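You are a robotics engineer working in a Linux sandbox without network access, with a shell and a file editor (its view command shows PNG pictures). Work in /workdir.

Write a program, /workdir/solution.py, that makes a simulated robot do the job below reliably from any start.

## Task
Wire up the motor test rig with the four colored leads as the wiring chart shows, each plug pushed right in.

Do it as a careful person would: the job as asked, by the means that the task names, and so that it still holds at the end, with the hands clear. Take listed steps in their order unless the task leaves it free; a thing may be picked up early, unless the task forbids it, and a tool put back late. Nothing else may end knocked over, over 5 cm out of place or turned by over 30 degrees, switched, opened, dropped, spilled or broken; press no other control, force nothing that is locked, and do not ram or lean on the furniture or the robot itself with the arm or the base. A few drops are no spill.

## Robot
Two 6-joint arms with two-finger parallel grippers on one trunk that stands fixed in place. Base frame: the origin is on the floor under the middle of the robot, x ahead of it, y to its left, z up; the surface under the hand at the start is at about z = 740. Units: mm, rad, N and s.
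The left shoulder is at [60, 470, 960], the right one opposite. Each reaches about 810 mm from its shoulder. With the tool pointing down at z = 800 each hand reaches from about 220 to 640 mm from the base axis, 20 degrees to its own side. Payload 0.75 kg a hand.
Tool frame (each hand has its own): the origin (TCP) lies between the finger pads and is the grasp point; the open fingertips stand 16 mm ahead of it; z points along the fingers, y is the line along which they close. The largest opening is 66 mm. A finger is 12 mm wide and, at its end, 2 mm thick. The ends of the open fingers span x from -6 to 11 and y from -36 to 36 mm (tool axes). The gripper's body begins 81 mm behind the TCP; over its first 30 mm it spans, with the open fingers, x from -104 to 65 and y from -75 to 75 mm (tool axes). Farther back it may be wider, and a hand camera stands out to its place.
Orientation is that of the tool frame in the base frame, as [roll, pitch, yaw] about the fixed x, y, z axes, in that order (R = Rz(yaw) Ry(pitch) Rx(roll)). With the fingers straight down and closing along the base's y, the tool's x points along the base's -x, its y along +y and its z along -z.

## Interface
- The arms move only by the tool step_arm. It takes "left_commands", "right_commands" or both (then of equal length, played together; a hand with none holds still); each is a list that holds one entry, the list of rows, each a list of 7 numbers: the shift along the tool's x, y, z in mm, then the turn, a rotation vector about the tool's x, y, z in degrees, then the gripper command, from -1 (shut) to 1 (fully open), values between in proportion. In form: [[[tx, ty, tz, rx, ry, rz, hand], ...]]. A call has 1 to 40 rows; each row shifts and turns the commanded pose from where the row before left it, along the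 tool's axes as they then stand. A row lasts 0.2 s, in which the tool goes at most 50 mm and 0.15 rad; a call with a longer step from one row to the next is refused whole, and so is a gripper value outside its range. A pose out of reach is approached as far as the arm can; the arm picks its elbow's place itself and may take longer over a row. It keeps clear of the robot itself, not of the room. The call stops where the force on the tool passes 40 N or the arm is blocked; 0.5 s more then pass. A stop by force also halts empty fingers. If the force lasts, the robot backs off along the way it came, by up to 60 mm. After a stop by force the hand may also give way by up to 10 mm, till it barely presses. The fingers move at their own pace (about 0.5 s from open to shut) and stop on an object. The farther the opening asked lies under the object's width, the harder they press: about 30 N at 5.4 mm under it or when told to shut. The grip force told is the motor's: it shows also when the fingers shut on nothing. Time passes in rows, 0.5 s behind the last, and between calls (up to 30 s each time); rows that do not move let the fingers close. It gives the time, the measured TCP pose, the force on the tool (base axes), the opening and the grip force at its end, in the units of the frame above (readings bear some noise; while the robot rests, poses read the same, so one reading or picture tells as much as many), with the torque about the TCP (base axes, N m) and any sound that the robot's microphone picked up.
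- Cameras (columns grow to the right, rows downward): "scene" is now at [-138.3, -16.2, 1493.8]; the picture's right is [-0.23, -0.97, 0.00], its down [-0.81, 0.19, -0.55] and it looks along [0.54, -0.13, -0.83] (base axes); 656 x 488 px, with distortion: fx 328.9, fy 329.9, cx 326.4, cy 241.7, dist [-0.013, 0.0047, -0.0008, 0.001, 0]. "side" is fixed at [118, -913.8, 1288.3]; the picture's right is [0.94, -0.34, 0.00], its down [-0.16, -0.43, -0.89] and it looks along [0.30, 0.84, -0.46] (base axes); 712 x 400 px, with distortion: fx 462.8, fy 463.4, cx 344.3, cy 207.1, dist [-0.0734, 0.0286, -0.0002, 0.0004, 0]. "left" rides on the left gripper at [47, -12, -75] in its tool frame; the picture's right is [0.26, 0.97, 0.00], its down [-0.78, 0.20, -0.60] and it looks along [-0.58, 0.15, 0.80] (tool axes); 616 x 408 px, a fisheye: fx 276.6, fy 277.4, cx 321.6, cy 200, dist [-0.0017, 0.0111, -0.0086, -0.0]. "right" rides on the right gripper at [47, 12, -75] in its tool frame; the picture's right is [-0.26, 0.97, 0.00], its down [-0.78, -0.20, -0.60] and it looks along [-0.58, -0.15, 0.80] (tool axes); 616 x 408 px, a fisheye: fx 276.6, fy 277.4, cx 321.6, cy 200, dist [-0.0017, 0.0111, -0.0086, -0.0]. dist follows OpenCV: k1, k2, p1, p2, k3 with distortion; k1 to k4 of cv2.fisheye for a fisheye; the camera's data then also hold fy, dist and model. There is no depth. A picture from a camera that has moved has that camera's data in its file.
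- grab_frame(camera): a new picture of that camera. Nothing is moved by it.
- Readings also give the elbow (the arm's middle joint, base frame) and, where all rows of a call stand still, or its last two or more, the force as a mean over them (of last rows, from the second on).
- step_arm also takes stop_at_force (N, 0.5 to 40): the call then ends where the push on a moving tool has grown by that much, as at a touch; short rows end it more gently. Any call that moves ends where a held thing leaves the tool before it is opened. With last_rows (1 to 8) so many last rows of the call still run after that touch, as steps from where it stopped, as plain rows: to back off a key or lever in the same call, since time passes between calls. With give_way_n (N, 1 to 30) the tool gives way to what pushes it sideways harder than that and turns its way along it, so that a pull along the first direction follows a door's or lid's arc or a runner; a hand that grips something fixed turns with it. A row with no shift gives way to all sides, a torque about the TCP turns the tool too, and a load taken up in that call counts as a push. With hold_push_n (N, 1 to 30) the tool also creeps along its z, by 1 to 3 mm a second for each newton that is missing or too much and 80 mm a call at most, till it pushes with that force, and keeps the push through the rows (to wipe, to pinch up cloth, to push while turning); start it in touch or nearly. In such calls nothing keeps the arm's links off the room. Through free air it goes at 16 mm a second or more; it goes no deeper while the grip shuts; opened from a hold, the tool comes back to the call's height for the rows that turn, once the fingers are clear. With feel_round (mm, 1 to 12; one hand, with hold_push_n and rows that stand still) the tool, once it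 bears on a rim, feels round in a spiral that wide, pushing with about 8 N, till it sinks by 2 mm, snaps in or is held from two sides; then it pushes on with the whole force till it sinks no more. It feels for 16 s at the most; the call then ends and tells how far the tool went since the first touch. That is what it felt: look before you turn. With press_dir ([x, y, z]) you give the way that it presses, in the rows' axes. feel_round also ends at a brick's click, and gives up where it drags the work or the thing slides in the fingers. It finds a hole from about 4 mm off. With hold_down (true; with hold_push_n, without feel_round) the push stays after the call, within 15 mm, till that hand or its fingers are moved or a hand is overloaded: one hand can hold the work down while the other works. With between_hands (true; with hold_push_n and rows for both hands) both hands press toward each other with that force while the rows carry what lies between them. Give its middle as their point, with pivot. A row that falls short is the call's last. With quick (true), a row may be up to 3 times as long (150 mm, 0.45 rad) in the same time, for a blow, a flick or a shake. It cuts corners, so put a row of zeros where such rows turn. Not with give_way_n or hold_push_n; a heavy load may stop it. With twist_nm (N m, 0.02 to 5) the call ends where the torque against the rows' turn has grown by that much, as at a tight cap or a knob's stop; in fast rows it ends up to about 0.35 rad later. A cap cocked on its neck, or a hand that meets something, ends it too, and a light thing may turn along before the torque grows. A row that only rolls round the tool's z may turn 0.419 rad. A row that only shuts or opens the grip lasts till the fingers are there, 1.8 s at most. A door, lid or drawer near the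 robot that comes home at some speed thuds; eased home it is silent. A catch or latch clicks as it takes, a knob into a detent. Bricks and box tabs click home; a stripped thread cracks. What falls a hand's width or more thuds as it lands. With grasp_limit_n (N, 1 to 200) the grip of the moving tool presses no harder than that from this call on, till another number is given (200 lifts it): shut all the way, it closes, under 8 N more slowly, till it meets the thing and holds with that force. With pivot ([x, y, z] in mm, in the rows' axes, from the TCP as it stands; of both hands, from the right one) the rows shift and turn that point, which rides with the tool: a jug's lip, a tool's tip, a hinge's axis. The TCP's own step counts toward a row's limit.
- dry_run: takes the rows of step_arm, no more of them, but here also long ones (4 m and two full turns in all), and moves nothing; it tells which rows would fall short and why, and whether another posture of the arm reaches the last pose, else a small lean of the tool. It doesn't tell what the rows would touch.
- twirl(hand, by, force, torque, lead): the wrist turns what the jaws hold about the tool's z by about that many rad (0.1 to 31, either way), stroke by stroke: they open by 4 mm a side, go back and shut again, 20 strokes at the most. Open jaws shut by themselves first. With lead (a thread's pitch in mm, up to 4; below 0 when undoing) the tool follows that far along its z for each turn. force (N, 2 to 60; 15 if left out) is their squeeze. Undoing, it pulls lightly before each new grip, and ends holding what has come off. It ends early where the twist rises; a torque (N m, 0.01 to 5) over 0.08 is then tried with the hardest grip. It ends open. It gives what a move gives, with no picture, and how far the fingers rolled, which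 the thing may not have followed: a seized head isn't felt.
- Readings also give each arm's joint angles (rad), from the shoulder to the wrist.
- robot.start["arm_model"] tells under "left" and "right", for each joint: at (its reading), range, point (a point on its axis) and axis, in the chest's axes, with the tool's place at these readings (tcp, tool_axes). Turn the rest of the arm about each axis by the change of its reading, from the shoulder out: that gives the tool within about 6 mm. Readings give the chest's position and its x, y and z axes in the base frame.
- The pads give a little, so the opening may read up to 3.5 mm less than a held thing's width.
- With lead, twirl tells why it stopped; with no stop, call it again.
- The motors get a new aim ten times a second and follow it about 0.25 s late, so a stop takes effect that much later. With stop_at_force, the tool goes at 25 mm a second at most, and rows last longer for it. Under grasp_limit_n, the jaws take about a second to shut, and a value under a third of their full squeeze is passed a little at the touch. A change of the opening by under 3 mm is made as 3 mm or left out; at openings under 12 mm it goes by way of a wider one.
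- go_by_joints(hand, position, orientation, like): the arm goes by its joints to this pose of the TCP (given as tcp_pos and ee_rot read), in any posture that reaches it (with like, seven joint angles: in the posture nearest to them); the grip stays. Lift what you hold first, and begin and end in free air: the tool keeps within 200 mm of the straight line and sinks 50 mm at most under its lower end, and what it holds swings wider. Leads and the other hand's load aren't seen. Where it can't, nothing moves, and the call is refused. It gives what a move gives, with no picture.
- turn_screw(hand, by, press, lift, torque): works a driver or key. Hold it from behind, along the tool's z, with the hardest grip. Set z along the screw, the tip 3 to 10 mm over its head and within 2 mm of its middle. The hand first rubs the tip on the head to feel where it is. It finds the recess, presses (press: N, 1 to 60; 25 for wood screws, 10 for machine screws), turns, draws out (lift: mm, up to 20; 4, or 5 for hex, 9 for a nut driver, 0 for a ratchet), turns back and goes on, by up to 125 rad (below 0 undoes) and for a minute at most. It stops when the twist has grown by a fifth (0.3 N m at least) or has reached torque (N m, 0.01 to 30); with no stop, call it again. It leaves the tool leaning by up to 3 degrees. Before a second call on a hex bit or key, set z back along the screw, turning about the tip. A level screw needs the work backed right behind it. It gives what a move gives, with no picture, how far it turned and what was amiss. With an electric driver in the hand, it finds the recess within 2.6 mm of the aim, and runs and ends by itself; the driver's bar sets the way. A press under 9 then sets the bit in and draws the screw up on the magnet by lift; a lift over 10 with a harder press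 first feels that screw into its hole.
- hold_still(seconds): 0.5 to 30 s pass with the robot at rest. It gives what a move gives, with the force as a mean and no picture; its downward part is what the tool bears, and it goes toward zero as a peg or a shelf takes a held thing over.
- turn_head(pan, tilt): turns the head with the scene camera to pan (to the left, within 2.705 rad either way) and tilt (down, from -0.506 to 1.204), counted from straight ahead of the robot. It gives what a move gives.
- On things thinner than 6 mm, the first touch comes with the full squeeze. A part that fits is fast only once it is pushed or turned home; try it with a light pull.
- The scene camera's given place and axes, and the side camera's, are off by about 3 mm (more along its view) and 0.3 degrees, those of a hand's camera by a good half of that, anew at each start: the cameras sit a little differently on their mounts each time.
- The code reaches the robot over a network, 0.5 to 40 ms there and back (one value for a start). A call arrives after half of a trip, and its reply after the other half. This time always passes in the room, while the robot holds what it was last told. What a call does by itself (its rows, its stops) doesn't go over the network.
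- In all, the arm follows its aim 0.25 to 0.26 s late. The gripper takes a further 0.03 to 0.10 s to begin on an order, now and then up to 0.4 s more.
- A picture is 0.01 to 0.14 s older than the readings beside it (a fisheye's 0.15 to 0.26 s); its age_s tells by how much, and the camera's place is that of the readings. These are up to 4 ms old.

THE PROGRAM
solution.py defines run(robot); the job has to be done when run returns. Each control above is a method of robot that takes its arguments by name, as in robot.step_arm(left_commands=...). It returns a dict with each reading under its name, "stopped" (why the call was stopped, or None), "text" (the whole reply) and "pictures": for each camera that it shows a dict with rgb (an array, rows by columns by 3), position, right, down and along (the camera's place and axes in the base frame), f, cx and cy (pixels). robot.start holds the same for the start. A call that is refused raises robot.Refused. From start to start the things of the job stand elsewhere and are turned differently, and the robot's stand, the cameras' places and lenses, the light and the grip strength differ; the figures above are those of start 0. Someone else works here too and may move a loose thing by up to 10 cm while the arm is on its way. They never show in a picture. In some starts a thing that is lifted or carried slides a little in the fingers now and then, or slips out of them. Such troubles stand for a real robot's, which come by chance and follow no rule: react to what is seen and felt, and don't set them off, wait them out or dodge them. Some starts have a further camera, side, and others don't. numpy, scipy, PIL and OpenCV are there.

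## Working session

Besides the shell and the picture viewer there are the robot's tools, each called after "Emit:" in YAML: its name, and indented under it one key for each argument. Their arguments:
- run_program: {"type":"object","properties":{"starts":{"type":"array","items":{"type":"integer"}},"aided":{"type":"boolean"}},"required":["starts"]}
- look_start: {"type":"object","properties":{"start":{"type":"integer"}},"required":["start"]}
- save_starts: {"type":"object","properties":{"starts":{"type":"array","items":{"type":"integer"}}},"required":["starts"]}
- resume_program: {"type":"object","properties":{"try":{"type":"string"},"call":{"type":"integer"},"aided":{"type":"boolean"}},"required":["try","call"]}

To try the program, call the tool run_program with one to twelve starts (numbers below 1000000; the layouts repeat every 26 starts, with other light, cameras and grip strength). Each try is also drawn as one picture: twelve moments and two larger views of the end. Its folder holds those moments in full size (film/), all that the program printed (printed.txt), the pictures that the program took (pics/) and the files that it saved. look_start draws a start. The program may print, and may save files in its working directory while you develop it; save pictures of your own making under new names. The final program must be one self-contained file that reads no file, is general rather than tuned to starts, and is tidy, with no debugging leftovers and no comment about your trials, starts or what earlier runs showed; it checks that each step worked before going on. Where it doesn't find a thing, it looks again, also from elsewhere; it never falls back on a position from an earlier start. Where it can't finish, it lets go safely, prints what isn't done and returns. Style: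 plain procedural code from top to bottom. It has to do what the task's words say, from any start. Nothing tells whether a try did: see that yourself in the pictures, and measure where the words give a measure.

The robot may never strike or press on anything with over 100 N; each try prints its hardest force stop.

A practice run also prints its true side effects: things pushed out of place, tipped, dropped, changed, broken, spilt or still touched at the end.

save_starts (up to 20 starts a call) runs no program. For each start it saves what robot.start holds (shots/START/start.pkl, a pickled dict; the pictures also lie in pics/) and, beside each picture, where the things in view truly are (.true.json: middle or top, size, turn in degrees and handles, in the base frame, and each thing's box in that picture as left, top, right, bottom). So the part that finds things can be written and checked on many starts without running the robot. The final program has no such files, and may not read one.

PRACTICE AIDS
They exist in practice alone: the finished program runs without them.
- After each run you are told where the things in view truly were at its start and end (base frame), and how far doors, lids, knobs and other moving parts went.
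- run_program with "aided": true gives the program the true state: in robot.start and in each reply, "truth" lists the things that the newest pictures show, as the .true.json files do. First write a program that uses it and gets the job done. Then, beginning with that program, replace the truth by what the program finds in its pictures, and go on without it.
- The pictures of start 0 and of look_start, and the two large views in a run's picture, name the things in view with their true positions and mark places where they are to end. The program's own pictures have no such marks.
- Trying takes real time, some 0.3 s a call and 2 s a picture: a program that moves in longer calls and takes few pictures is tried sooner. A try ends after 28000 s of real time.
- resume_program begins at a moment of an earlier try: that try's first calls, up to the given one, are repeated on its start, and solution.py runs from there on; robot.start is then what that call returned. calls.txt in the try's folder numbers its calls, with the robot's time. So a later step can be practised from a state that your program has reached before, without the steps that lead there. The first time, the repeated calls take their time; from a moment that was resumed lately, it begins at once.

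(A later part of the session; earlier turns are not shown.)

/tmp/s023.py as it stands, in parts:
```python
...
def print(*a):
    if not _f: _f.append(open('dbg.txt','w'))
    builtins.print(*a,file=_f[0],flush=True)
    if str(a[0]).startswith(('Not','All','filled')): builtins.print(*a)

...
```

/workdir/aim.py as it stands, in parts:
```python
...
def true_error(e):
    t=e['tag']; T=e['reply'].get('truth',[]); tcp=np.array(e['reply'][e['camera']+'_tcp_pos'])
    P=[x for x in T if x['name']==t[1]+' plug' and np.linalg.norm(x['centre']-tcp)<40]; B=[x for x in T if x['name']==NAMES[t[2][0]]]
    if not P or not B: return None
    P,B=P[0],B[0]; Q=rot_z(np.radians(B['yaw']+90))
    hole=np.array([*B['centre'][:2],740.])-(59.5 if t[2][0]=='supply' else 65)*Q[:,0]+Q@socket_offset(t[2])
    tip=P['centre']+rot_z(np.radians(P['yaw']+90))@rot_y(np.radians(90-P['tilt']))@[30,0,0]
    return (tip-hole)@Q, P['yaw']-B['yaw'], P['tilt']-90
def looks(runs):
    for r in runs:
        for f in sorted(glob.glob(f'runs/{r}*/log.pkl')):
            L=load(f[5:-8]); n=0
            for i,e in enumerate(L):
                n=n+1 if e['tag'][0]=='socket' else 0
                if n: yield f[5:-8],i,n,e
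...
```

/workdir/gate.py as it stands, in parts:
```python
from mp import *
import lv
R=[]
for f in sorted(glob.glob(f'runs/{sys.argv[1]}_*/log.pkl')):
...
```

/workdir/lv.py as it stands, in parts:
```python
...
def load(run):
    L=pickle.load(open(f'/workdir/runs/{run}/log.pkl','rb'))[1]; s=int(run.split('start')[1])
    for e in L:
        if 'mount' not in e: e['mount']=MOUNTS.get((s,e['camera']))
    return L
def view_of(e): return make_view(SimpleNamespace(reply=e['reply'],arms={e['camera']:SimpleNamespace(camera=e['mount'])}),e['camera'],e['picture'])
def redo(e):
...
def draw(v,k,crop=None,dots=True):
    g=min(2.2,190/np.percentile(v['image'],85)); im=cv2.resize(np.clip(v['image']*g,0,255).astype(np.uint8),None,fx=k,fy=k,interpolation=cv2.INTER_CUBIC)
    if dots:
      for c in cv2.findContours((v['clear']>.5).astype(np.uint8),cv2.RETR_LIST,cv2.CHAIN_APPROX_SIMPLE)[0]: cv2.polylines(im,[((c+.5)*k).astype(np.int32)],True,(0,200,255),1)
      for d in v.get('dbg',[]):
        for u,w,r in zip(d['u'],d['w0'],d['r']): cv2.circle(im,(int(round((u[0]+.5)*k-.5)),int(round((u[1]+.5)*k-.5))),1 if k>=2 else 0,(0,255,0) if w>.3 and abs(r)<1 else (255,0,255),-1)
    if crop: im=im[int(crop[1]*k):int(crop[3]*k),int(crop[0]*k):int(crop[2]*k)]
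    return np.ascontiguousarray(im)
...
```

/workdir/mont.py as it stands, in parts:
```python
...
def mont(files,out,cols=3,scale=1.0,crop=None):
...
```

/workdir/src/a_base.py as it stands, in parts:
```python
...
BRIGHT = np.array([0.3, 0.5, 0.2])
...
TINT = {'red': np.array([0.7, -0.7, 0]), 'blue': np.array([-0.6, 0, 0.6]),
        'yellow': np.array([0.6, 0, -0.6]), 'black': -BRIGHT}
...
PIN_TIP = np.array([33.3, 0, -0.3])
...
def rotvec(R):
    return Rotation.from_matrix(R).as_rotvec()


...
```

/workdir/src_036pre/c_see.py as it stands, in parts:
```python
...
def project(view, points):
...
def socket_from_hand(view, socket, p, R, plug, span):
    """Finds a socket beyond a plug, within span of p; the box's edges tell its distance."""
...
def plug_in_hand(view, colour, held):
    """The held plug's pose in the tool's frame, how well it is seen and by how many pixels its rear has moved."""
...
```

```bash
cd /workdir; cat lv.py | head -60; cat > hs2.py <<'E'
"held-pose statistics: python hs2.py RUN.. -> hs2.pkl"
from lv import *
from aim import true_error, looks
import pickle
out=[]
for f,i,n,e in looks(sys.argv[1:]):
    te=true_error(e); t=e['tag']; v=view_of(e)
    if te is None: continue
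    tcp,T=v['tool']; h,s1,rm=plug_in_hand(v,t[1],t[5])
    p,Q,s2=socket_from_hand(v,t[2],t[3],t[4],(tcp+T@h[0],T@h[1]),t[6])
    def err(h):
        tip=tcp+T@(h[0]+h[1]@PIN_TIP); o=np.degrees(rotvec(Q.T@T@h[1]))
        return np.r_[(tip-p)@Q-te[0],-o[1]-te[2]]
    def px(h,x): return project(v,tcp+T@(h[0]+x*h[1][:,0]))
    fm=np.linalg.norm(px(h,15)-px(t[5],15)); tm=np.linalg.norm(px(h,33)-px(t[5],33))
    out.append(dict(f=f,i=i,n=n,colour=t[1],socket=t[2][1],span=t[6],old=err(t[5]),new=err(h),s1=s1,s2=s2,rm=rm,fm=fm,tm=tm))
pickle.dump(out,open('hs2.pkl','wb'))
E
time python hs2.py 035 037
```

```text
"log viewer: python lv.py RUN idx,idx.. [zoom]  (re-runs the vision of each logged look and draws it)"
import sys,glob,builtins
exec(''.join(open('/workdir/src/'+f).read() for f in('a_base.py','b_arm.py','c_see.py','d_job.py')))
from mont import mont
MOUNTS=pickle.load(open('/workdir/mounts.pkl','rb'))
def load(run):
    L=pickle.load(open(f'/workdir/runs/{run}/log.pkl','rb'))[1]; s=int(run.split('start')[1])
    for e in L:
        if 'mount' not in e: e['mount']=MOUNTS.get((s,e['camera']))
    return L
def view_of(e): return make_view(SimpleNamespace(reply=e['reply'],arms={e['camera']:SimpleNamespace(camera=e['mount'])}),e['camera'],e['picture'])
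def redo(e):
    v=view_of(e); t=e['tag']; o=None
    if t[0] in('hover','near'): o=plug_on_table(v,t[1],t[2],50 if t[0]=='hover' else 20)
    if t[0]=='held': o=plug_in_hand(v,t[1],t[2])
    if t[0]=='box': o=box_from_hand(v,t[1][0],*t[2],[])
    if t[0] in('socket','home'): h=plug_in_hand(v,t[1],t[5]); tcp,T=v['tool']; o=h,socket_from_hand(v,t[2],t[3],t[4],(tcp+T@h[0][0],T@h[0][1]),t[6] if len(t)>6 else 6)
    if t[0]=='again': o=socket_from_hand(v,t[2],t[3],t[4],t[5],8)
    if t[0]=='check':
        p,Q,s=box_from_hand(v,t[2][0],*t[3],[t[2]]); o=gap_at_socket(v,t[1],p+Q@socket_offset(t[2]),Q)
    return v,o
def draw(v,k,crop=None,dots=True):
    g=min(2.2,190/np.percentile(v['image'],85)); im=cv2.resize(np.clip(v['image']*g,0,255).astype(np.uint8),None,fx=k,fy=k,interpolation=cv2.INTER_CUBIC)
    if dots:
      for c in cv2.findContours((v['clear']>.5).astype(np.uint8),cv2.RETR_LIST,cv2.CHAIN_APPROX_SIMPLE)[0]: cv2.polylines(im,[((c+.5)*k).astype(np.int32)],True,(0,200,255),1)
      for d in v.get('dbg',[]):
        for u,w,r in zip(d['u'],d['w0'],d['r']): cv2.circle(im,(int(round((u[0]+.5)*k-.5)),int(round((u[1]+.5)*k-.5))),1 if k>=2 else 0,(0,255,0) if w>.3 and abs(r)<1 else (255,0,255),-1)
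    if crop: im=im[int(crop[1]*k):int(crop[3]*k),int(crop[0]*k):int(crop[2]*k)]
    return np.ascontiguousarray(im)
if __name__=='__main__':
    L=load(sys.argv[1])
    if len(sys.argv)==2: print(' '.join(f"{i}:{e['tag'][0]}" for i,e in enumerate(L))); sys.exit()
    mode=sys.argv[3] if len(sys.argv)>3 else 'f'; ims=[]
    for i in eval('list(np.r_['+sys.argv[2]+'])'):
        e=L[i]; v,o=redo(e); x=305 if e['camera']=='left' else 325
        if mode[0]=='f': im=draw(v,1,None,mode[-1]!='n')
        elif mode[0]=='s': im=draw(v,2,(130,190,530,400),mode[-1]!='n')
        elif mode[0]=='m': im=draw(v,2,(200,20,440,260),mode[-1]!='n')
        else: im=draw(v,3,(x-50,70,x+50,240),mode[-1]!='n')
        sh=' %.2f %.2f'%(o[0][1],o[1][2]) if e['tag'][0] in('socket','home') else ' %.2f'%o[-1] if e['tag'][0] in('held','box','check') else ''
        cv2.putText(im,f"{i} {e['tag'][0]}"+sh,(3,14),0,.5,(255,255,0),1); ims.append(im)
    mont(ims,'/workdir/v/a.png',min(len(ims),dict(f=3,m=4,z=6,s=2)[mode[0]]))
real	0m48.666s
user	0m46.828s
sys	0m2.184s
```

```bash
cd /workdir; cat > /tmp/a.py <<'E'
import pickle,numpy as np
np.set_printoptions(precision=1,suppress=True,linewidth=200)
O=pickle.load(open('hs2.pkl','rb'))
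print(len(O))
for span in (14,6,3):
  for col in ('red','blue','yellow','black'):
    S=[o for o in O if o['span']==span and o['colour']==col and o['s2']>.55]
    if not S: continue
    a=np.array([o['old'] for o in S]); b=np.array([o['new'] for o in S])
    def st(a): return 'med %s p90dev %s'%(np.median(a,0),np.percentile(np.abs(a-np.median(a,0)),90,axis=0))
    print(span,col,len(S),'old',st(a),'| new',st(b))
print('rear moved >2 at stage>0')
for o in O:
    if o['span']<14 and o['rm']>2: print(o['f'],o['i'],o['colour'][:3],o['socket'],o['span'],'rm %.1f fm %.1f tm %.1f s %.2f'%(o['rm'],o['fm'],o['tm'],o['s1']),'old',o['old'],'new',o['new'])
print('stage0 bad')
for o in O:
    if o['span']==14 and abs(o['new'][3])>3.5: print(o['f'],o['i'],o['colour'][:3],o['socket'],o['span'],'rm %.1f fm %.1f tm %.1f s %.2f'%(o['rm'],o['fm'],o['tm'],o['s1']),'old',o['old'],'new',o['new'])
E
python /tmp/a.py
```

```text
694
14 red 24 old med [-1.8  0.1  1.5 -1. ] p90dev [2.1 2.2 3.5 3. ] | new med [-2.3  0.4  1.1 -1. ] p90dev [2.1 2.4 2.7 2.7]
14 blue 123 old med [-0.2  0.3 -0.1 -1.4] p90dev [4.9 2.5 5.2 8.9] | new med [-0.1  0.3  1.  -0.6] p90dev [ 4.7  2.6  6.  10.3]
14 yellow 33 old med [56.3  0.9  1.5 -0.7] p90dev [61.   2.2  4.7  5. ] | new med [55.4  0.5  1.6  0.1] p90dev [59.4  2.4  3.1  3.5]
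14 black 32 old med [35.1  1.  -0.7 -2.2] p90dev [39.5  3.4  5.2  7.5] | new med [32.3  0.5  0.8  0.4] p90dev [37.3  4.   3.   3. ]
6 red 24 old med [-1.6 -0.   0.7 -0.6] p90dev [2.4 1.4 0.8 2.5] | new med [-1.7 -0.   0.7 -0.2] p90dev [2.2 1.3 1.2 2.2]
6 blue 106 old med [ 0.4 -0.1 -0.3 -0.6] p90dev [5.3 1.5 5.9 8.5] | new med [ 0.6 -0.   0.2  0.6] p90dev [5.2 1.6 5.7 7.6]
6 yellow 35 old med [57.   0.5  0.4  0.1] p90dev [57.9  1.6  1.8  3.9] | new med [56.6  0.6  0.8  1.5] p90dev [57.3  1.8  1.4  4.6]
6 black 32 old med [5.8 0.4 0.7 0.2] p90dev [53.9  1.6  2.   5.6] | new med [3.7 0.2 0.7 0.2] p90dev [55.8  1.6  5.6  9.1]
3 red 40 old med [-1.3 -0.   0.3 -0.5] p90dev [2.  1.4 0.9 2.9] | new med [-1.4  0.1  0.7  0.1] p90dev [2.2 1.4 0.7 2.5]
3 blue 114 old med [ 1.  -0.1 -0.4  0.1] p90dev [5.  1.5 6.3 7.6] | new med [ 0.9 -0.1 -0.   0.8] p90dev [4.7 1.4 6.1 7.2]
3 yellow 56 old med [57.8  0.2  0.5  0.2] p90dev [58.5  2.   0.9  3.7] | new med [57.5  0.2  0.7  1. ] p90dev [58.   1.8  1.1  3.9]
3 black 56 old med [29.4  0.1  0.6  0.7] p90dev [33.2  1.6  3.6  4.6] | new med [29.7  0.1  0.8  0.5] p90dev [33.1  1.5  1.8  3.9]
rear moved >2 at stage>0
035_start1 110 yel OUT A 6 rm 2.2 fm 0.5 tm 1.7 s 0.92 old [54.3  6.8  1.3 -0.2] new [53.9  6.9  2.3  1.9]
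035_start12 24 blu OUT B 6 rm 2.6 fm 0.6 tm 2.4 s 0.93 old [63.5 -1.1 -1.  -0.5] new [62.8 -1.2  0.9  2.6]
035_start12 34 blu M1 3 rm 3.0 fm 0.6 tm 1.5 s 0.92 old [ 12.7 -24.7  -0.3  -0.7] new [ 13.7 -25.1  -1.7  -2.7]
035_start12 65 bla IN- 6 rm 6.9 fm 13.8 tm 18.2 s 0.66 old [0.5 0.5 1.  2.2] new [-5.5  0.2 -4.9 -9.1]
035_start12 66 bla IN- 3 rm 4.9 fm 0.7 tm 1.9 s 0.63 old [-4.   0.4 -6.6 -9.8] new [ -2.1   0.4  -8.6 -12.5]
035_start12 67 bla IN- 3 rm 3.7 fm 1.3 tm 3.4 s 0.65 old [ -7.7  -2.3  -6.5 -13. ] new [ -6.2  -2.7  -9.  -16.2]
035_start12 74 bla IN- 6 rm 3.0 fm 4.1 tm 8.2 s 0.57 old [ 2.4 -0.6 -1.1 -0.1] new [ 2.1 -0.5  3.7  7.9]
035_start15 26 red IN+ 6 rm 3.0 fm 0.2 tm 1.8 s 0.89 old [-1.2  1.4  1.3 -3. ] new [-1.9  1.3  2.6 -0.6]
035_start15 108 yel OUT A 6 rm 2.9 fm 0.5 tm 2.2 s 0.97 old [ 0.2  0.4  0.1 -1.1] new [-0.7  0.6  1.8  1.6]
035_start23 29 blu OUT B 3 rm 2.9 fm 0.4 tm 2.1 s 0.88 old [ 0.3  0.2  0.2 -2. ] new [0.1 0.2 1.4 0.9]
035_start23 83 yel M2 6 rm 3.4 fm 1.1 tm 3.2 s 0.50 old [67.1 -1.2 -3.3  7.2] new [66.1 -1.5 -0.5 11.9]
035_start23 100 yel OUT A 6 rm 2.1 fm 0.4 tm 1.5 s 0.96 old [59.8 -0.5 -0.9  2. ] new [59.4 -0.6  0.2  3.9]
035_start3 23 red IN+ 6 rm 2.1 fm 0.7 tm 1.5 s 0.91 old [ 0.8 -0.1 -1.9  1.1] new [ 0.3  0.1 -0.8  3. ]
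035_start3 56 blu M1 3 rm 2.1 fm 0.1 tm 0.9 s 0.69 old [-2.   0.6  0.7 -1.1] new [-2.7  0.7  1.5  0.3]
035_start4 6 blu M1 6 rm 2.3 fm 0.8 tm 0.7 s 0.83 old [-2.2  1.   0.9 -0.7] new [-1.4  0.7  0.2 -1.6]
035_start4 7 blu M1 3 rm 3.2 fm 0.4 tm 2.3 s 0.88 old [ 1.7  0.5 -0.9 -1.8] new [1.3 0.4 0.5 1.3]
035_start4 20 blu OUT B 3 rm 3.2 fm 0.9 tm 2.8 s 0.86 old [-0.2  0.6 -1.8 -3.5] new [-0.9  0.4  0.  -0.3]
035_start7 92 bla - 6 rm 4.1 fm 10.0 tm 16.2 s 0.64 old [6.5 0.5 1.8 6.1] new [ 2.6 -0.1 -4.3 -5.5]
035_start9 6 blu OUT B 6 rm 2.4 fm 0.4 tm 1.7 s 0.79 old [-0.2 -0.2 -0.1 -1.9] new [-0.8 -0.3  1.1  0.3]
035_start9 68 yel OUT A 3 rm 3.3 fm 0.1 tm 1.4 s 0.77 old [56.8  0.  -0.2 -3.9] new [55.5  0.1  0.9 -2. ]
035_start9 85 yel OUT A 6 rm 2.8 fm 0.4 tm 1.5 s 0.90 old [59.8 -0.  -0.4 -3. ] new [59.1  0.   0.7 -0.8]
035_start9 88 yel OUT A 6 rm 2.0 fm 0.5 tm 1.4 s 0.96 old [59.6 -0.1  0.9 -0.2] new [59.2 -0.1  1.8  1.6]
037_start0 19 blu M2 6 rm 3.8 fm 0.5 tm 2.6 s 0.88 old [ 1.3 -0.8 -1.4 -0.8] new [ 0.2 -0.4  0.7  2.8]
037_start0 23 blu M2 6 rm 5.6 fm 0.9 tm 4.4 s 0.88 old [-0.3  1.4 -0.7 -0.8] new [-2.   2.3  2.7  5.2]
037_start1 20 blu M2 3 rm 2.2 fm 0.5 tm 1.8 s 0.86 old [ 2.4 -0.2 -0.7  1.2] new [ 2.1 -0.1  0.5  3.6]
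037_start1 28 blu M2 3 rm 2.2 fm 0.5 tm 1.9 s 0.91 old [ 4.4 -1.3 -3.1 -0.9] new [ 3.6 -0.9 -1.4  1.6]
037_start1 40 blu IN- 3 rm 2.6 fm 0.8 tm 2.9 s 0.83 old [ 5.1 -0.7 -4.  -0.8] new [ 4.3 -0.5 -1.5  2.8]
037_start15 15 blu OUT A 6 rm 4.0 fm 0.7 tm 3.3 s 0.95 old [ 0.6 -0.1 -0.3 -1.8] new [-0.4 -0.7  2.1  2.7]
037_start21 7 blu OUT A 6 rm 16.6 fm 0.7 tm 8.0 s 0.78 old [ 2.2 -0.9 -1.3 -2.7] new [  8.3  -1.6  -8.9 -13.6]
037_start21 8 blu OUT A 3 rm 4.9 fm 0.3 tm 2.4 s 0.73 old [ 11.6  -1.2  -7.1 -13.6] new [ 13.   -1.3  -8.8 -17. ]
037_start21 15 blu OUT A 6 rm 15.3 fm 0.6 tm 7.3 s 0.78 old [ 2.5 -0.3 -1.2 -3.7] new [  8.   -0.9  -8.  -13.8]
037_start21 16 blu OUT A 3 rm 6.2 fm 0.4 tm 3.0 s 0.67 old [  8.2  -1.1  -7.2 -13.8] new [ 10.   -1.2  -9.4 -18.1]
037_start21 27 blu M2 6 rm 25.4 fm 1.9 tm 14.4 s 0.81 old [ -5.7   2.8  -5.6 -15.9] new [-14.2   3.5   4.    4.1]
037_start21 92 blu OUT A 3 rm 4.1 fm 0.8 tm 4.1 s 0.73 old [ 2.7 -0.2 -1.1 -0.4] new [ 3.6 -0.6 -4.7 -5.9]
037_start3 7 blu OUT A 6 rm 13.8 fm 1.3 tm 8.3 s 0.85 old [  4.8   1.6  -5.5 -13.7] new [ 0.9  3.   0.1 -2.3]
037_start3 11 blu OUT A 6 rm 8.6 fm 1.9 tm 8.3 s 0.78 old [ 5.5  7.1 -5.4 16. ] new [  6.4   5.  -11.4   5.1]
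037_start4 7 blu OUT A 6 rm 2.6 fm 0.6 tm 2.3 s 0.86 old [-0.7  0.6 -0.4 -2.7] new [-1.2  0.8  1.   0. ]
037_start6 7 blu OUT A 6 rm 16.1 fm 1.4 tm 9.4 s 0.87 old [ 7.9 -0.1 -8.6 -9.7] new [ 2.2  0.3 -1.6  4.1]
037_start6 11 blu OUT A 6 rm 5.3 fm 1.4 tm 5.4 s 0.81 old [ 0.2 -0.8  4.3 15. ] new [ 1.  -0.4 -0.1  7.4]
037_start6 35 blu IN- 6 rm 2.1 fm 0.6 tm 2.2 s 0.86 old [  0.2   0.5  -3.2 -12.6] new [-0.1  0.1 -1.6 -9.6]
037_start6 43 blu OUT A 6 rm 5.7 fm 1.4 tm 5.8 s 0.71 old [ 4.4 -0.6 -2.8 -2.4] new [  5.5  -1.   -8.  -10.7]
037_start6 47 blu OUT A 6 rm 5.8 fm 1.2 tm 5.8 s 0.81 old [  7.   -0.1  -9.4 -16. ] new [ 5.2  0.2 -4.3 -7.4]
037_start7 23 blu M2 6 rm 2.2 fm 0.7 tm 2.2 s 0.92 old [ 5.3  1.4 -2.4  2.1] new [ 4.9  1.5 -0.9  4.6]
037_start9 20 blu IN- 3 rm 2.6 fm 0.5 tm 1.4 s 0.86 old [-0.3  0.4  0.5  2.8] new [ 0.6  0.3 -0.8  0.9]
037_start9 23 blu IN- 6 rm 2.3 fm 0.4 tm 1.8 s 0.97 old [ 1.1 -0.6 -2.1  0.1] new [ 0.4 -0.9 -0.6  2.4]
037_start9 34 blu OUT A 6 rm 2.1 fm 0.5 tm 2.2 s 0.89 old [-4.1 -1.2  3.   4.4] new [-4.7 -0.7  4.9  7.5]
037_start9 47 blu IN- 3 rm 2.0 fm 0.4 tm 1.4 s 0.79 old [ 1.5 -0.1 -4.1 -1.8] new [ 2.   0.3 -5.5 -4.2]
stage0 bad
035_start1 119 yel OUT A 14 rm 0.0 fm 0.5 tm 0.7 s 0.89 old [57.5  1.7 -0.6  3.2] new [58.   1.6 -0.5  3.9]
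035_start21 36 blu OUT B 14 rm 3.8 fm 0.8 tm 2.8 s 0.80 old [ 1.7 -2.2  1.4 -2.2] new [ 3.1 -2.4 -0.8 -5.3]
035_start23 82 yel M2 14 rm 5.0 fm 18.7 tm 26.8 s 0.61 old [ 59.3   1.8 -10.5 -12.4] new [62.2  0.5  2.4  6.8]
035_start23 94 yel OUT A 14 rm 1.7 fm 1.3 tm 1.2 s 0.95 old [57.8  1.6 -1.6  3.9] new [57.3  1.8 -2.   3.9]
035_start4 18 blu OUT B 14 rm 4.3 fm 4.2 tm 4.4 s 0.86 old [ 0.4  0.8  2.9 -2.1] new [-1.5  0.7  1.7 -3.6]
035_start6 5 blu OUT B 14 rm 2.6 fm 2.0 tm 1.9 s 0.72 old [-0.4  1.2  1.4 -4. ] new [-2.   1.2  1.2 -4.5]
035_start7 91 bla - 14 rm 3.4 fm 11.1 tm 17.9 s 0.62 old [ 9.5 -0.5 -5.9 -7. ] new [  5.6  -0.7 -13.  -20.5]
035_start7 95 bla - 14 rm 0.8 fm 1.3 tm 2.0 s 0.70 old [ 4.9 -1.6  7.  18.3] new [ 5.7 -1.1  7.6 19.7]
037_start1 22 blu M2 14 rm 1.2 fm 4.4 tm 7.6 s 0.88 old [-0.3  1.9 -1.9 -2.7] new [0.  2.4 2.1 3.7]
037_start15 18 blu M2 14 rm 0.3 fm 4.1 tm 6.9 s 0.87 old [-4.6 -1.8  0.1 -1.6] new [-4.  -1.8  3.7  4.3]
037_start15 22 blu M2 14 rm 0.7 fm 2.1 tm 3.5 s 0.96 old [0.1 1.3 2.4 7.5] new [-0.1  1.3  0.4  4.5]
037_start15 26 blu M2 14 rm 0.9 fm 3.1 tm 5.6 s 0.95 old [-1.3 -0.2 -3.8 -0.8] new [-1.1 -0.  -0.6  4.4]
037_start15 36 blu IN- 14 rm 0.7 fm 0.7 tm 0.6 s 0.84 old [-2.2  0.5  5.7  3.5] new [-2.3  0.5  5.5  3.6]
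037_start21 10 blu OUT A 14 rm 0.7 fm 0.2 tm 0.1 s 0.75 old [  5.4  -2.7  -5.3 -16.8] new [  4.8  -2.7  -5.1 -16.7]
037_start21 18 blu OUT A 14 rm 7.8 fm 2.1 tm 1.0 s 0.64 old [ 16.9   6.2  -5.2 -21.1] new [ 23.    6.1  -7.  -24. ]
037_start21 19 blu OUT A 14 rm 0.3 fm 0.1 tm 0.0 s 0.57 old [ 33.8   6.3  -3.1 -24.8] new [ 33.9   6.3  -3.1 -24.7]
037_start21 20 blu OUT A 14 rm 0.3 fm 0.2 tm 0.2 s 0.61 old [ 31.9  -1.4  -0.5 -23.8] new [ 32.2  -1.3  -0.6 -23.9]
037_start21 21 blu OUT A 14 rm 1.1 fm 0.4 tm 0.1 s 0.60 old [ 33.8   8.8  -1.7 -24.5] new [ 33.5   8.8  -1.6 -24.5]
037_start21 22 blu OUT A 14 rm 0.5 fm 0.4 tm 0.4 s 0.59 old [ 16.9   9.1   3.7 -24.7] new [ 17.2   9.2   3.7 -24.6]
037_start21 23 blu OUT A 14 rm 0.3 fm 0.2 tm 0.2 s 0.61 old [ 12.1   7.9  -7.8 -23.9] new [ 12.2   8.   -7.8 -23.9]
037_start21 24 blu OUT A 14 rm 0.9 fm 0.4 tm 0.2 s 0.60 old [ 19.7   0.2   1.1 -23.9] new [ 19.8   0.1   1.1 -24. ]
037_start21 26 blu M2 14 rm 2.7 fm 2.1 tm 4.1 s 0.71 old [ -8.4   3.2  -8.  -19.9] new [ -9.6   3.5  -5.5 -16.3]
037_start21 32 blu M2 14 rm 4.3 fm 2.7 tm 6.8 s 0.84 old [ 2.6  0.7 -1.4 -2.9] new [1.8 0.7 2.8 4.6]
037_start21 36 blu M2 14 rm 4.1 fm 1.5 tm 5.1 s 0.82 old [ 2.7 -0.9 -0.7  0.4] new [ 1.7 -0.8  3.1  7.1]
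037_start21 43 blu OUT A 14 rm 0.2 fm 1.2 tm 2.3 s 0.65 old [ 2.6 -0.9  3.6  7.5] new [ 2.2 -0.6  2.6  5.1]
037_start21 47 blu OUT A 14 rm 3.1 fm 2.6 tm 6.5 s 0.76 old [ 1.8  0.4  0.1 -1.1] new [1.  0.7 4.8 6.3]
037_start21 49 blu OUT A 14 rm 2.6 fm 2.5 tm 6.1 s 0.78 old [ 1.4  0.7  0.6 -0.9] new [0.7 1.  5.  5.7]
037_start21 51 blu M2 14 rm 1.8 fm 1.9 tm 4.6 s 0.82 old [ 1.3 -2.  -0.1  0.4] new [ 0.9 -2.1  2.9  5.4]
037_start21 53 blu M2 14 rm 1.3 fm 1.7 tm 3.8 s 0.81 old [ 2.6 -0.1 -0.   0.3] new [ 2.6 -0.2  2.3  4.4]
037_start21 55 blu M2 14 rm 2.3 fm 1.9 tm 4.9 s 0.86 old [ 2.3 -1.1 -0.3  0.4] new [ 1.8 -1.   3.2  6. ]
037_start21 57 blu IN- 14 rm 3.2 fm 1.8 tm 5.5 s 0.76 old [ 2.4  0.4 -0.4  0.2] new [1.4 0.  3.8 6.7]
037_start21 59 blu IN- 14 rm 3.1 fm 1.8 tm 5.4 s 0.76 old [ 2.3 -0.4 -0.1 -0.5] new [ 1.4 -0.8  4.   6. ]
037_start21 65 blu OUT A 14 rm 2.2 fm 1.3 tm 3.7 s 0.75 old [ 1.9  0.6 -0.2 -0. ] new [1.2 0.6 2.7 4.2]
037_start3 6 blu OUT A 14 rm 7.3 fm 2.3 tm 6.6 s 0.73 old [ 2.2  1.7 -0.7 -6.8] new [  4.4   0.9  -5.5 -13.8]
037_start3 10 blu OUT A 14 rm 13.7 fm 2.2 tm 11.3 s 0.67 old [ 0.7  0.3 -2.3  0. ] new [-3.   2.7  5.6 15.8]
037_start3 12 blu OUT A 14 rm 1.1 fm 0.2 tm 0.6 s 0.81 old [-0.4 -1.5  0.2  5.8] new [ 0.1 -1.8 -0.5  5.1]
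037_start3 16 blu OUT A 14 rm 3.5 fm 3.9 tm 8.2 s 0.85 old [ 1.5 -2.4 -5.3 -1.6] new [ 1.3 -1.1 -0.7  6.8]
037_start3 20 blu IN- 14 rm 2.6 fm 2.6 tm 6.1 s 0.71 old [-0.4  0.5 -5.3  1.1] new [-1.2  0.3 -1.   7.7]
037_start3 22 blu IN- 14 rm 2.2 fm 3.6 tm 7.6 s 0.78 old [ 2.6  2.  -1.6 -2.9] new [2.2 1.8 3.3 5.1]
037_start6 6 blu OUT A 14 rm 13.9 fm 0.4 tm 5.5 s 0.77 old [-1.5  0.9 -4.7 -1. ] new [  4.7   0.  -11.2 -10. ]
037_start6 10 blu OUT A 14 rm 13.2 fm 1.8 tm 10.3 s 0.76 old [-0.  -0.7 -5.2  0. ] new [-4.2 -0.6  3.  15.7]
037_start6 22 blu M2 14 rm 1.7 fm 0.5 tm 0.4 s 0.80 old [ 4.2 -0.6 -4.4 -5.5] new [ 4.6 -0.5 -5.  -6.9]
037_start6 26 blu M2 14 rm 0.8 fm 0.2 tm 0.6 s 0.79 old [ 4.9  0.1 -5.  -7.4] new [ 4.6  0.  -4.4 -6.4]
037_start6 30 blu IN- 14 rm 0.9 fm 3.0 tm 4.7 s 0.71 old [ 4.2 -0.7 -2.3 -6.4] new [  3.4  -0.2  -4.6 -10.5]
037_start6 34 blu IN- 14 rm 1.4 fm 2.9 tm 3.8 s 0.75 old [  3.7  -0.7  -2.7 -10.7] new [  2.7  -0.6  -4.4 -13.3]
037_start6 38 blu IN- 14 rm 1.4 fm 0.4 tm 1.5 s 0.78 old [ 2.  -0.1 -2.9 -9.4] new [  2.3   0.2  -4.1 -11.3]
037_start6 46 blu OUT A 14 rm 1.6 fm 2.2 tm 2.7 s 0.70 old [  3.3  -0.6  -7.2 -17.6] new [  4.2  -0.7  -6.2 -16.2]
037_start6 50 blu OUT A 14 rm 1.3 fm 0.8 tm 0.6 s 0.61 old [ 4.1 -0.1 -3.7 -8.8] new [ 3.5  0.1 -3.4 -8.7]
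037_start6 60 blu OUT A 14 rm 3.0 fm 1.5 tm 0.7 s 0.53 old [  4.    0.3  -5.  -12.6] new [  3.    0.2  -4.1 -11. ]
037_start6 62 blu OUT A 14 rm 3.2 fm 1.8 tm 0.9 s 0.51 old [  4.9   0.5  -4.7 -12.9] new [  3.7   0.5  -4.  -11.7]
037_start6 64 blu OUT A 14 rm 4.8 fm 1.1 tm 1.8 s 0.50 old [  4.8   0.1  -5.4 -12.6] new [ 3.1  0.1 -2.4 -7.4]
037_start6 72 blu OUT A 14 rm 2.5 fm 2.9 tm 3.5 s 0.52 old [  4.7   0.3  -5.1 -12.6] new [  3.5  -0.   -6.2 -14.4]
037_start6 76 blu OUT A 14 rm 3.9 fm 2.0 tm 0.8 s 0.56 old [  4.9  -0.9  -8.  -20.4] new [  3.5  -1.   -7.  -18.8]
037_start6 78 blu OUT A 14 rm 2.5 fm 2.3 tm 2.3 s 0.63 old [  3.6  -0.5  -6.1 -17.6] new [  2.7  -0.6  -6.7 -17.9]
037_start7 14 blu OUT A 14 rm 1.3 fm 0.0 tm 0.7 s 0.92 old [-2.   2.5 -2.6  4.3] new [-2.2  2.5 -2.1  5.3]
037_start7 26 blu M2 14 rm 2.0 fm 2.0 tm 4.3 s 0.98 old [ 0.3  6.9 -2.9  0.1] new [ 0.4  7.1 -0.5  4.5]
037_start7 30 blu IN- 14 rm 1.4 fm 1.7 tm 3.5 s 0.94 old [0.9 0.4 1.1 0.7] new [0.7 0.1 3.2 4.1]
037_start9 26 blu IN- 14 rm 2.7 fm 1.2 tm 3.7 s 0.90 old [-3.1 -1.4 -3.2 -0.7] new [-3.6 -1.5 -0.8  3.9]
037_start9 33 blu OUT A 14 rm 0.7 fm 1.9 tm 3.7 s 0.88 old [-0.2 -1.9 -4.5  0.2] new [-0.1 -1.5 -2.4  3.9]
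037_start9 37 blu OUT A 14 rm 0.2 fm 0.1 tm 0.1 s 0.81 old [-0.2 -1.2 -0.1  7.3] new [-0.3 -1.2 -0.1  7.4]
037_start9 49 blu IN- 14 rm 0.5 fm 1.0 tm 2.0 s 0.83 old [ 0.   1.2 -6.9 -4.4] new [-0.1  1.1 -8.1 -6.5]
037_start9 53 blu IN- 14 rm 0.6 fm 0.2 tm 0.5 s 0.75 old [-1.5  0.4 -8.2 -6.8] new [-1.7  0.3 -7.7 -6.1]
```

```bash
cd /workdir; cat pick.py; python pick.py z 037_start6/6 037_start6/10 037_start3/6 037_start21/7 035_start7/91 035_start12/65 2>&1 | tail -3
```

```text
from lv import *
from aim import true_error
ims=[]; mode=sys.argv[1]
for a in sys.argv[3:]:
    s,i=a.split('/'); e=load(f'{sys.argv[2]}_start{s}')[int(i)]
    v,o=redo(e); print(a,e['tag'][:3] if e['tag'][0]!='box' else e['tag'][:2], true_error(e) if e['tag'][0]=='socket' else '')
    im=draw(v,2,(200,60,440,330),mode[-1]!='n') if mode[0]=='m' else draw(v,1,None,mode[-1]!='n'); cv2.putText(im,a,(3,14),0,.5,(255,255,0),1); ims.append(im)
mont(ims,'/workdir/v/a.png',4 if mode[0]=='m' else 3)
    L=pickle.load(open(f'/workdir/runs/{run}/log.pkl','rb'))[1]; s=int(run.split('start')[1])
                  ~~~~^^^^^^^^^^^^^^^^^^^^^^^^^^^^^^^^^^^^^
FileNotFoundError: [Errno 2] No such file or directory: '/workdir/runs/037_start6/6_start037_start6/log.pkl'
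```

```bash
cd /workdir; cat > pick2.py <<'E'
"python pick2.py MODE RUN/S/i ..  zoomed views of the held plug (n = no dots)"
from lv import *
from aim import true_error
ims=[]; mode=sys.argv[1]
for a in sys.argv[2:]:
    r,s,i=a.split('/'); e=load(f'{r}_start{s}')[int(i)]
    v,o=redo(e); x=305 if e['camera']=='left' else 325
    for dots in ((False,True) if mode=='b' else (mode!='n',)):
        im=draw(v,3,(x-45,110,x+45,290),dots); cv2.putText(im,a,(3,14),0,.5,(255,255,0),1); ims.append(im)
mont(ims,'/workdir/v/a.png',6)
E
python pick2.py b 037/6/6 037/6/10 037/3/6 037/21/7 035/7/91 035/12/65
```

```text
(no output)
```

View /workdir/v/a.png

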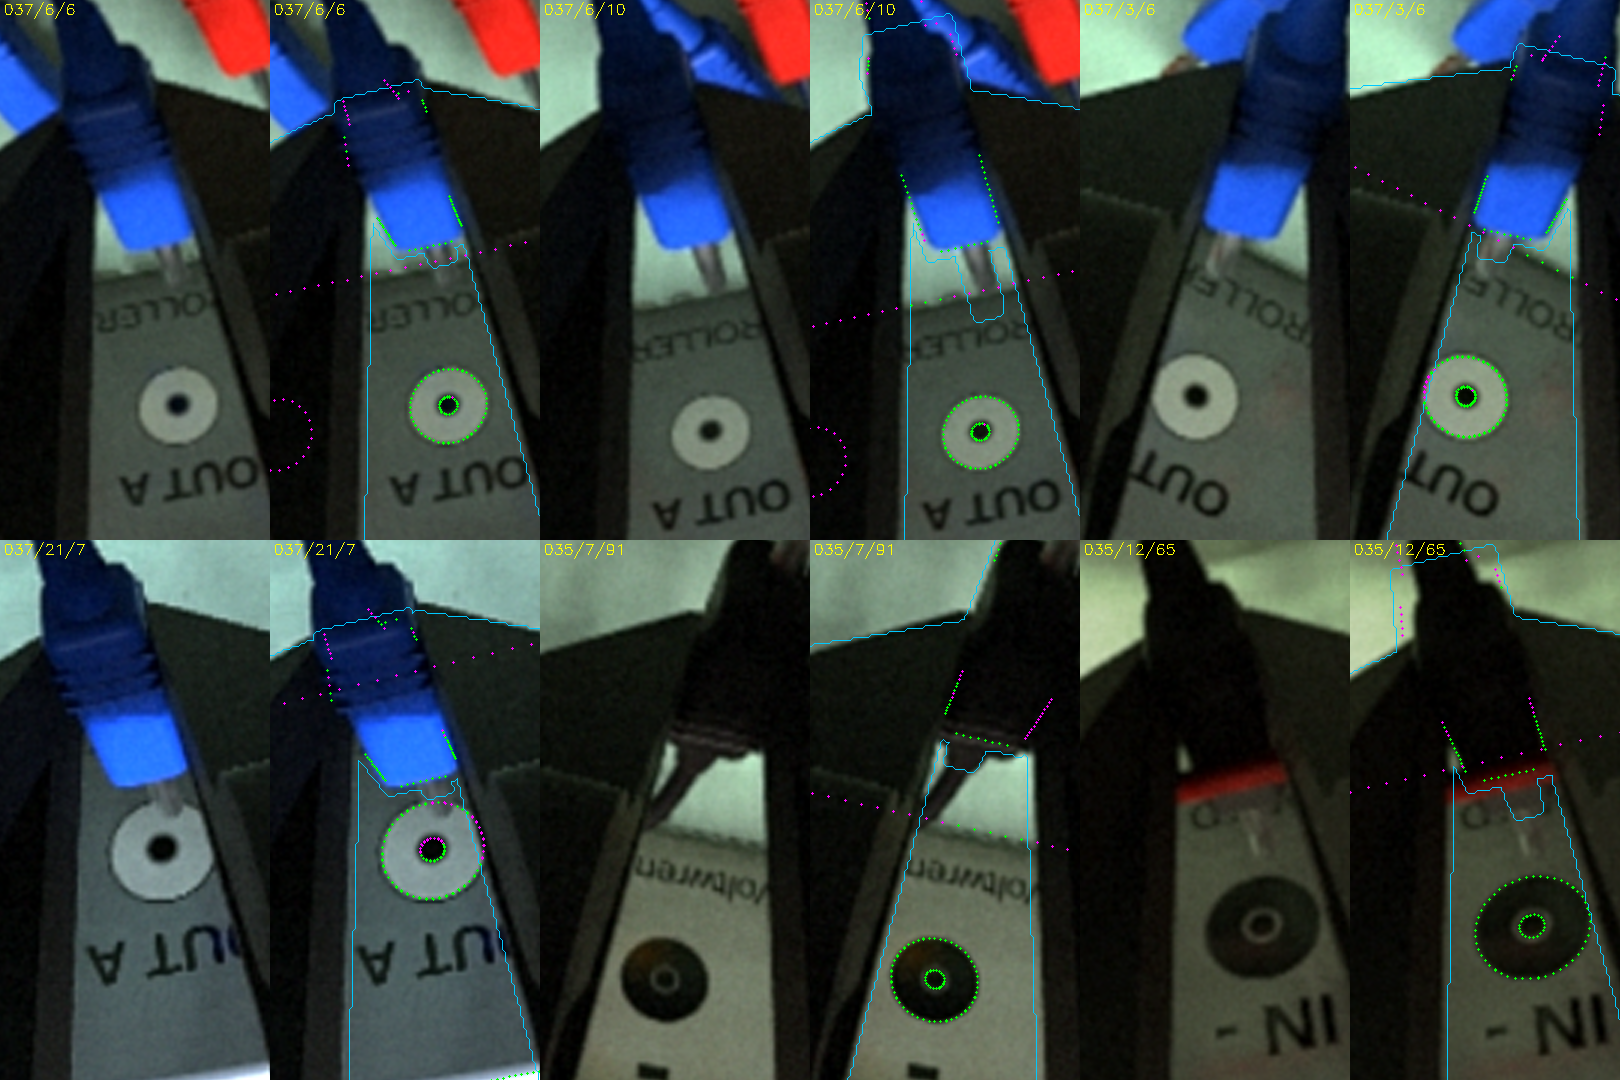

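```bash
cd /workdir; cat > hs3.py <<'E'
"cache views for the held-plug estimator test"
from lv import *
from aim import true_error, looks
import pickle
O=pickle.load(open('hs2.pkl','rb')); idx={(o['f'],o['i']):o for o in O}
out=[]
for f,i,n,e in looks(['035','037']):
    o=idx.get((f,i))
    if not o or o['s2']<.55: continue
    if f.startswith('037') and i>40: continue
    t=e['tag']; v=view_of(e); tcp,T=v['tool']
    # true held pose: correct the old one by its error
    p,Q,s2=socket_from_hand(view_of(e),t[2],t[3],t[4],(tcp+T@t[5][0],T@t[5][1]),t[6])
    v['rgb']=v['rgb'].copy(); del v['image']; del v['clear']
    out.append(dict(o,view=v,prior=t[5],Q=Q,p=p,te=true_error(e)))
pickle.dump(out,open('hs3.pkl','wb')); print(len(out))
E
python hs3.py
cat > hs4.py <<'E'
from lv import *
import pickle, multiprocessing as mp
O=pickle.load(open('hs3.pkl','rb'))
def one(k):
    o=O[k]; v=dict(o['view']); v['image']=v['rgb'].astype(np.float32); v['clear']=np.ones(v['image'].shape[:2],np.float32)
    tcp,T=v['tool']; Q=o['Q']
    def err(h):
        tip=tcp+T@(h[0]+h[1]@PIN_TIP); a=np.degrees(rotvec(Q.T@T@h[1]))
        return np.r_[(tip-o['p'])@Q-o['te'][0],-a[1]-o['te'][2]]
    h,s,rm=plug_in_hand(v,o['colour'],o['prior'])[:3]
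    return np.r_[err(h),s,err(o['prior'])[3]]
def test(name):
    with mp.Pool(2) as P: R=np.array(P.map(one,range(len(O))))
    for col in TINT:
        m=np.array([o['colour']==col for o in O])&(np.abs(R[:,5])<8)
        r=R[m]; print(name,col,m.sum(),'pitch med %.1f mad %.1f >5: %d | z med %.1f mad %.1f | share %.2f'%(np.median(r[:,3]),np.median(np.abs(r[:,3]-np.median(r[:,3]))),(np.abs(r[:,3])>5).sum(),np.median(r[:,2]),np.median(np.abs(r[:,2]-np.median(r[:,2]))),np.median(r[:,4])))
    print('  bad:',' '.join('%s/%s/%d:%.0f'%(o['f'][:3],o['f'][9:],o['i'],r[3]) for o,r in zip(O,R) if abs(r[3])>5 and abs(r[5])<8))
    print('  from bad prior:',' '.join('%.0f>%.0f'%(r[5],r[3]) for o,r in zip(O,R) if abs(r[5])>=8))
    return R
if __name__=='__main__':
    if len(sys.argv)>1: exec(open(sys.argv[1]).read())
    else: test('base')
E
time python hs4.py
```

```text
619
base red 88 pitch med -0.1 mad 1.0 >5: 0 | z med 0.7 mad 0.4 | share 0.76
base blue 268 pitch med 0.7 mad 2.1 >5: 45 | z med 0.5 mad 0.9 | share 0.84
base yellow 118 pitch med 0.6 mad 1.3 >5: 2 | z med 0.9 mad 0.5 | share 0.91
base black 110 pitch med 0.4 mad 1.7 >5: 7 | z med 0.8 mad 0.6 | share 0.75
  bad: 035/12/65:-9 035/12/74:8 035/12/79:6 035/12/80:6 035/12/117:-7 035/15/62:8 035/21/36:-5 035/23/83:12 035/7/91:-20 035/7/92:-6 037/0/23:5 037/0/24:5 037/15/19:5 037/15/23:5 037/15/24:5 037/15/28:6 037/21/7:-14 037/21/15:-14 037/21/29:5 037/21/33:6 037/21/34:6 037/21/36:7 037/21/37:8 037/21/38:8 037/3/6:-14 037/3/10:16 037/3/12:5 037/3/13:6 037/3/16:7 037/3/17:8 037/3/18:8 037/3/20:8 037/3/22:5 037/3/23:6 037/3/24:6 037/6/6:-10 037/6/10:16 037/6/15:5 037/6/16:7 037/6/22:-7 037/6/26:-6 037/6/28:-6 037/6/30:-10 037/7/14:5 037/7/24:5 037/7/27:7 037/7/28:6 037/7/31:5 037/7/32:6 037/9/27:5 037/9/34:7 037/9/35:9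 037/9/37:7 037/9/38:7
  from bad prior: -11>-1 -10>-12 -15>-13 -16>-15 -16>-16 -16>-0 8>3 8>3 8>4 -12>7 12>11 13>14 12>12 13>12 14>13 18>20 15>14 -17>-17 -17>-17 -14>-18 -20>-16 -16>4 -14>-2 -10>4 15>7 8>9 -11>-8 -11>-10 -11>-13 -13>-10 -10>-8 -9>-11 -12>-12 -11>-11 8>9
real	0m21.236s
user	0m34.880s
sys	0m3.518s
```

```bash
cd /workdir; cat > /tmp/v1.py <<'E'
_po=plug_outline
def variant(k, soft=2, xr=-12):
    global plug_outline
    def po(eye,colour,held=False,with_pin=True):
        o=_po(eye,colour,held,with_pin)
        if held and colour!='black':
            o[o[:,0]<xr,9:]-=k*BRIGHT
        return o
    plug_outline=po
for k in (0.3,0.6,1.0):
    variant(k); test('k%.1f'%k)
E
time python hs4.py /tmp/v1.py
```

```text
k0.3 red 88 pitch med -0.1 mad 1.0 >5: 0 | z med 0.7 mad 0.4 | share 0.76
k0.3 blue 268 pitch med 0.7 mad 2.1 >5: 45 | z med 0.5 mad 0.9 | share 0.84
k0.3 yellow 118 pitch med 0.6 mad 1.3 >5: 2 | z med 0.9 mad 0.5 | share 0.91
k0.3 black 110 pitch med 0.4 mad 1.7 >5: 7 | z med 0.8 mad 0.6 | share 0.75
  bad: 035/12/65:-9 035/12/74:8 035/12/79:6 035/12/80:6 035/12/117:-7 035/15/62:8 035/21/36:-5 035/23/83:12 035/7/91:-20 035/7/92:-6 037/0/23:5 037/0/24:5 037/15/19:5 037/15/23:5 037/15/24:5 037/15/28:6 037/21/7:-14 037/21/15:-14 037/21/29:5 037/21/33:6 037/21/34:6 037/21/36:7 037/21/37:8 037/21/38:8 037/3/6:-14 037/3/10:16 037/3/12:5 037/3/13:6 037/3/16:7 037/3/17:8 037/3/18:8 037/3/20:8 037/3/22:5 037/3/23:6 037/3/24:6 037/6/6:-10 037/6/10:16 037/6/15:5 037/6/16:7 037/6/22:-7 037/6/26:-6 037/6/28:-6 037/6/30:-10 037/7/14:5 037/7/24:5 037/7/27:7 037/7/28:6 037/7/31:5 037/7/32:6 037/9/27:5 037/9/34:7 037/9/35:9 037/9/37:7 037/9/38:7
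  from bad prior: -11>-1 -10>-12 -15>-13 -16>-15 -16>-16 -16>-0 8>3 8>3 8>4 -12>7 12>11 13>14 12>12 13>12 14>13 18>20 15>14 -17>-17 -17>-17 -14>-18 -20>-16 -16>4 -14>-2 -10>4 15>7 8>9 -11>-8 -11>-10 -11>-13 -13>-10 -10>-8 -9>-11 -12>-12 -11>-11 8>9
k0.6 red 88 pitch med -0.1 mad 1.0 >5: 0 | z med 0.7 mad 0.4 | share 0.76
k0.6 blue 268 pitch med 0.7 mad 2.1 >5: 45 | z med 0.5 mad 0.9 | share 0.84
k0.6 yellow 118 pitch med 0.6 mad 1.3 >5: 2 | z med 0.9 mad 0.5 | share 0.91
k0.6 black 110 pitch med 0.4 mad 1.7 >5: 7 | z med 0.8 mad 0.6 | share 0.75
  bad: 035/12/65:-9 035/12/74:8 035/12/79:6 035/12/80:6 035/12/117:-7 035/15/62:8 035/21/36:-5 035/23/83:12 035/7/91:-20 035/7/92:-6 037/0/23:5 037/0/24:5 037/15/19:5 037/15/23:5 037/15/24:5 037/15/28:6 037/21/7:-14 037/21/15:-14 037/21/29:5 037/21/33:6 037/21/34:6 037/21/36:7 037/21/37:8 037/21/38:8 037/3/6:-14 037/3/10:16 037/3/12:5 037/3/13:6 037/3/16:7 037/3/17:8 037/3/18:8 037/3/20:8 037/3/22:5 037/3/23:6 037/3/24:6 037/6/6:-10 037/6/10:16 037/6/15:5 037/6/16:7 037/6/22:-7 037/6/26:-6 037/6/28:-6 037/6/30:-10 037/7/14:5 037/7/24:5 037/7/27:7 037/7/28:6 037/7/31:5 037/7/32:6 037/9/27:5 037/9/34:7 037/9/35:9 037/9/37:7 037/9/38:7
  from bad prior: -11>-1 -10>-12 -15>-13 -16>-15 -16>-16 -16>-0 8>3 8>3 8>4 -12>7 12>11 13>14 12>12 13>12 14>13 18>20 15>14 -17>-17 -17>-17 -14>-18 -20>-16 -16>4 -14>-2 -10>4 15>7 8>9 -11>-8 -11>-10 -11>-13 -13>-10 -10>-8 -9>-11 -12>-12 -11>-11 8>9
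k1.0 red 88 pitch med -0.1 mad 1.0 >5: 0 | z med 0.7 mad 0.4 | share 0.76
k1.0 blue 268 pitch med 0.7 mad 2.1 >5: 45 | z med 0.5 mad 0.9 | share 0.84
k1.0 yellow 118 pitch med 0.6 mad 1.3 >5: 2 | z med 0.9 mad 0.5 | share 0.91
k1.0 black 110 pitch med 0.4 mad 1.7 >5: 7 | z med 0.8 mad 0.6 | share 0.75
  bad: 035/12/65:-9 035/12/74:8 035/12/79:6 035/12/80:6 035/12/117:-7 035/15/62:8 035/21/36:-5 035/23/83:12 035/7/91:-20 035/7/92:-6 037/0/23:5 037/0/24:5 037/15/19:5 037/15/23:5 037/15/24:5 037/15/28:6 037/21/7:-14 037/21/15:-14 037/21/29:5 037/21/33:6 037/21/34:6 037/21/36:7 037/21/37:8 037/21/38:8 037/3/6:-14 037/3/10:16 037/3/12:5 037/3/13:6 037/3/16:7 037/3/17:8 037/3/18:8 037/3/20:8 037/3/22:5 037/3/23:6 037/3/24:6 037/6/6:-10 037/6/10:16 037/6/15:5 037/6/16:7 037/6/22:-7 037/6/26:-6 037/6/28:-6 037/6/30:-10 037/7/14:5 037/7/24:5 037/7/27:7 037/7/28:6 037/7/31:5 037/7/32:6 037/9/27:5 037/9/34:7 037/9/35:9 037/9/37:7 037/9/38:7
  from bad prior: -11>-1 -10>-12 -15>-13 -16>-15 -16>-16 -16>-0 8>3 8>3 8>4 -12>7 12>11 13>14 12>12 13>12 14>13 18>20 15>14 -17>-17 -17>-17 -14>-18 -20>-16 -16>4 -14>-2 -10>4 15>7 8>9 -11>-8 -11>-10 -11>-13 -13>-10 -10>-8 -9>-11 -12>-12 -11>-11 8>9
real	0m57.217s
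user	1m36.227s
sys	0m9.898s
```

```bash
cd /workdir; python - <<'E'
s=open('hs4.py').read()
s=s.replace("from lv import *","import lv\nfrom lv import *").replace("h,s,rm=plug_in_hand(","h,s,rm=lv.plug_in_hand(")
s=s.replace("if abs(r[3])>5 and abs(r[5])<8","if abs(r[3])>7.5 and abs(r[5])<8")
s=s.replace("print('  from bad prior:',' '.join('%.0f>%.0f'%(r[5],r[3]) for o,r in zip(O,R) if abs(r[5])>=8))","print('  from bad prior: good',sum(abs(r[3])<5 for r in R if abs(r[5])>=8),'of',sum(abs(R[:,5])>=8))")
open('hs4.py','w').write(s)
E
cat > /tmp/v1.py <<'E'
_po=plug_outline
def variant(k, soft=2, xr=-12):
    def po(eye,colour,held=False,with_pin=True):
        o=_po(eye,colour,held,with_pin)
        if held and colour!='black':
            o[o[:,0]<xr,9:]-=k*BRIGHT
        return o
    lv.plug_outline=po
for k in (0.3,0.6,1.0):
    variant(k); test('k%.1f'%k)
E
time python hs4.py /tmp/v1.py
```

```text
k0.3 red 88 pitch med -0.1 mad 1.1 >5: 0 | z med 0.6 mad 0.4 | share 0.77
k0.3 blue 268 pitch med 1.4 mad 2.0 >5: 46 | z med 0.8 mad 0.9 | share 0.89
k0.3 yellow 118 pitch med 1.0 mad 1.5 >5: 2 | z med 1.0 mad 0.5 | share 0.92
k0.3 black 110 pitch med 0.4 mad 1.7 >5: 7 | z med 0.8 mad 0.6 | share 0.75
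  bad: 035/12/65:-9 035/12/74:8 035/15/62:8 035/23/83:9 035/7/91:-20 037/21/37:8 037/3/6:-14 037/3/10:17 037/3/16:8 037/3/17:9 037/3/18:8 037/3/20:8 037/6/10:15 037/6/16:8 037/9/35:8
  from bad prior: good 8 of 35
k0.6 red 88 pitch med -0.2 mad 1.0 >5: 0 | z med 0.7 mad 0.4 | share 0.77
k0.6 blue 268 pitch med 1.4 mad 2.0 >5: 49 | z med 0.9 mad 0.9 | share 0.89
k0.6 yellow 118 pitch med 1.2 mad 1.3 >5: 2 | z med 1.1 mad 0.6 | share 0.92
k0.6 black 110 pitch med 0.4 mad 1.7 >5: 7 | z med 0.8 mad 0.6 | share 0.75
  bad: 035/12/65:-9 035/12/74:8 035/15/62:8 035/23/83:8 035/7/91:-20 037/3/6:-14 037/3/10:17 037/3/16:8 037/3/17:9 037/3/18:8 037/3/20:8 037/6/16:8 037/9/35:8
  from bad prior: good 8 of 35
k1.0 red 88 pitch med -0.3 mad 1.1 >5: 0 | z med 0.7 mad 0.4 | share 0.77
k1.0 blue 268 pitch med 1.5 mad 2.0 >5: 47 | z med 0.9 mad 0.8 | share 0.89
k1.0 yellow 118 pitch med 1.3 mad 1.0 >5: 2 | z med 1.1 mad 0.5 | share 0.92
k1.0 black 110 pitch med 0.4 mad 1.7 >5: 7 | z med 0.8 mad 0.6 | share 0.75
  bad: 035/12/65:-9 035/12/74:8 035/15/62:8 035/23/83:8 035/7/91:-20 037/21/38:8 037/3/16:8 037/3/17:9 037/3/18:8 037/3/20:8 037/6/16:8 037/9/35:8
  from bad prior: good 8 of 35
real	1m2.071s
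user	1m48.342s
sys	0m10.636s
```

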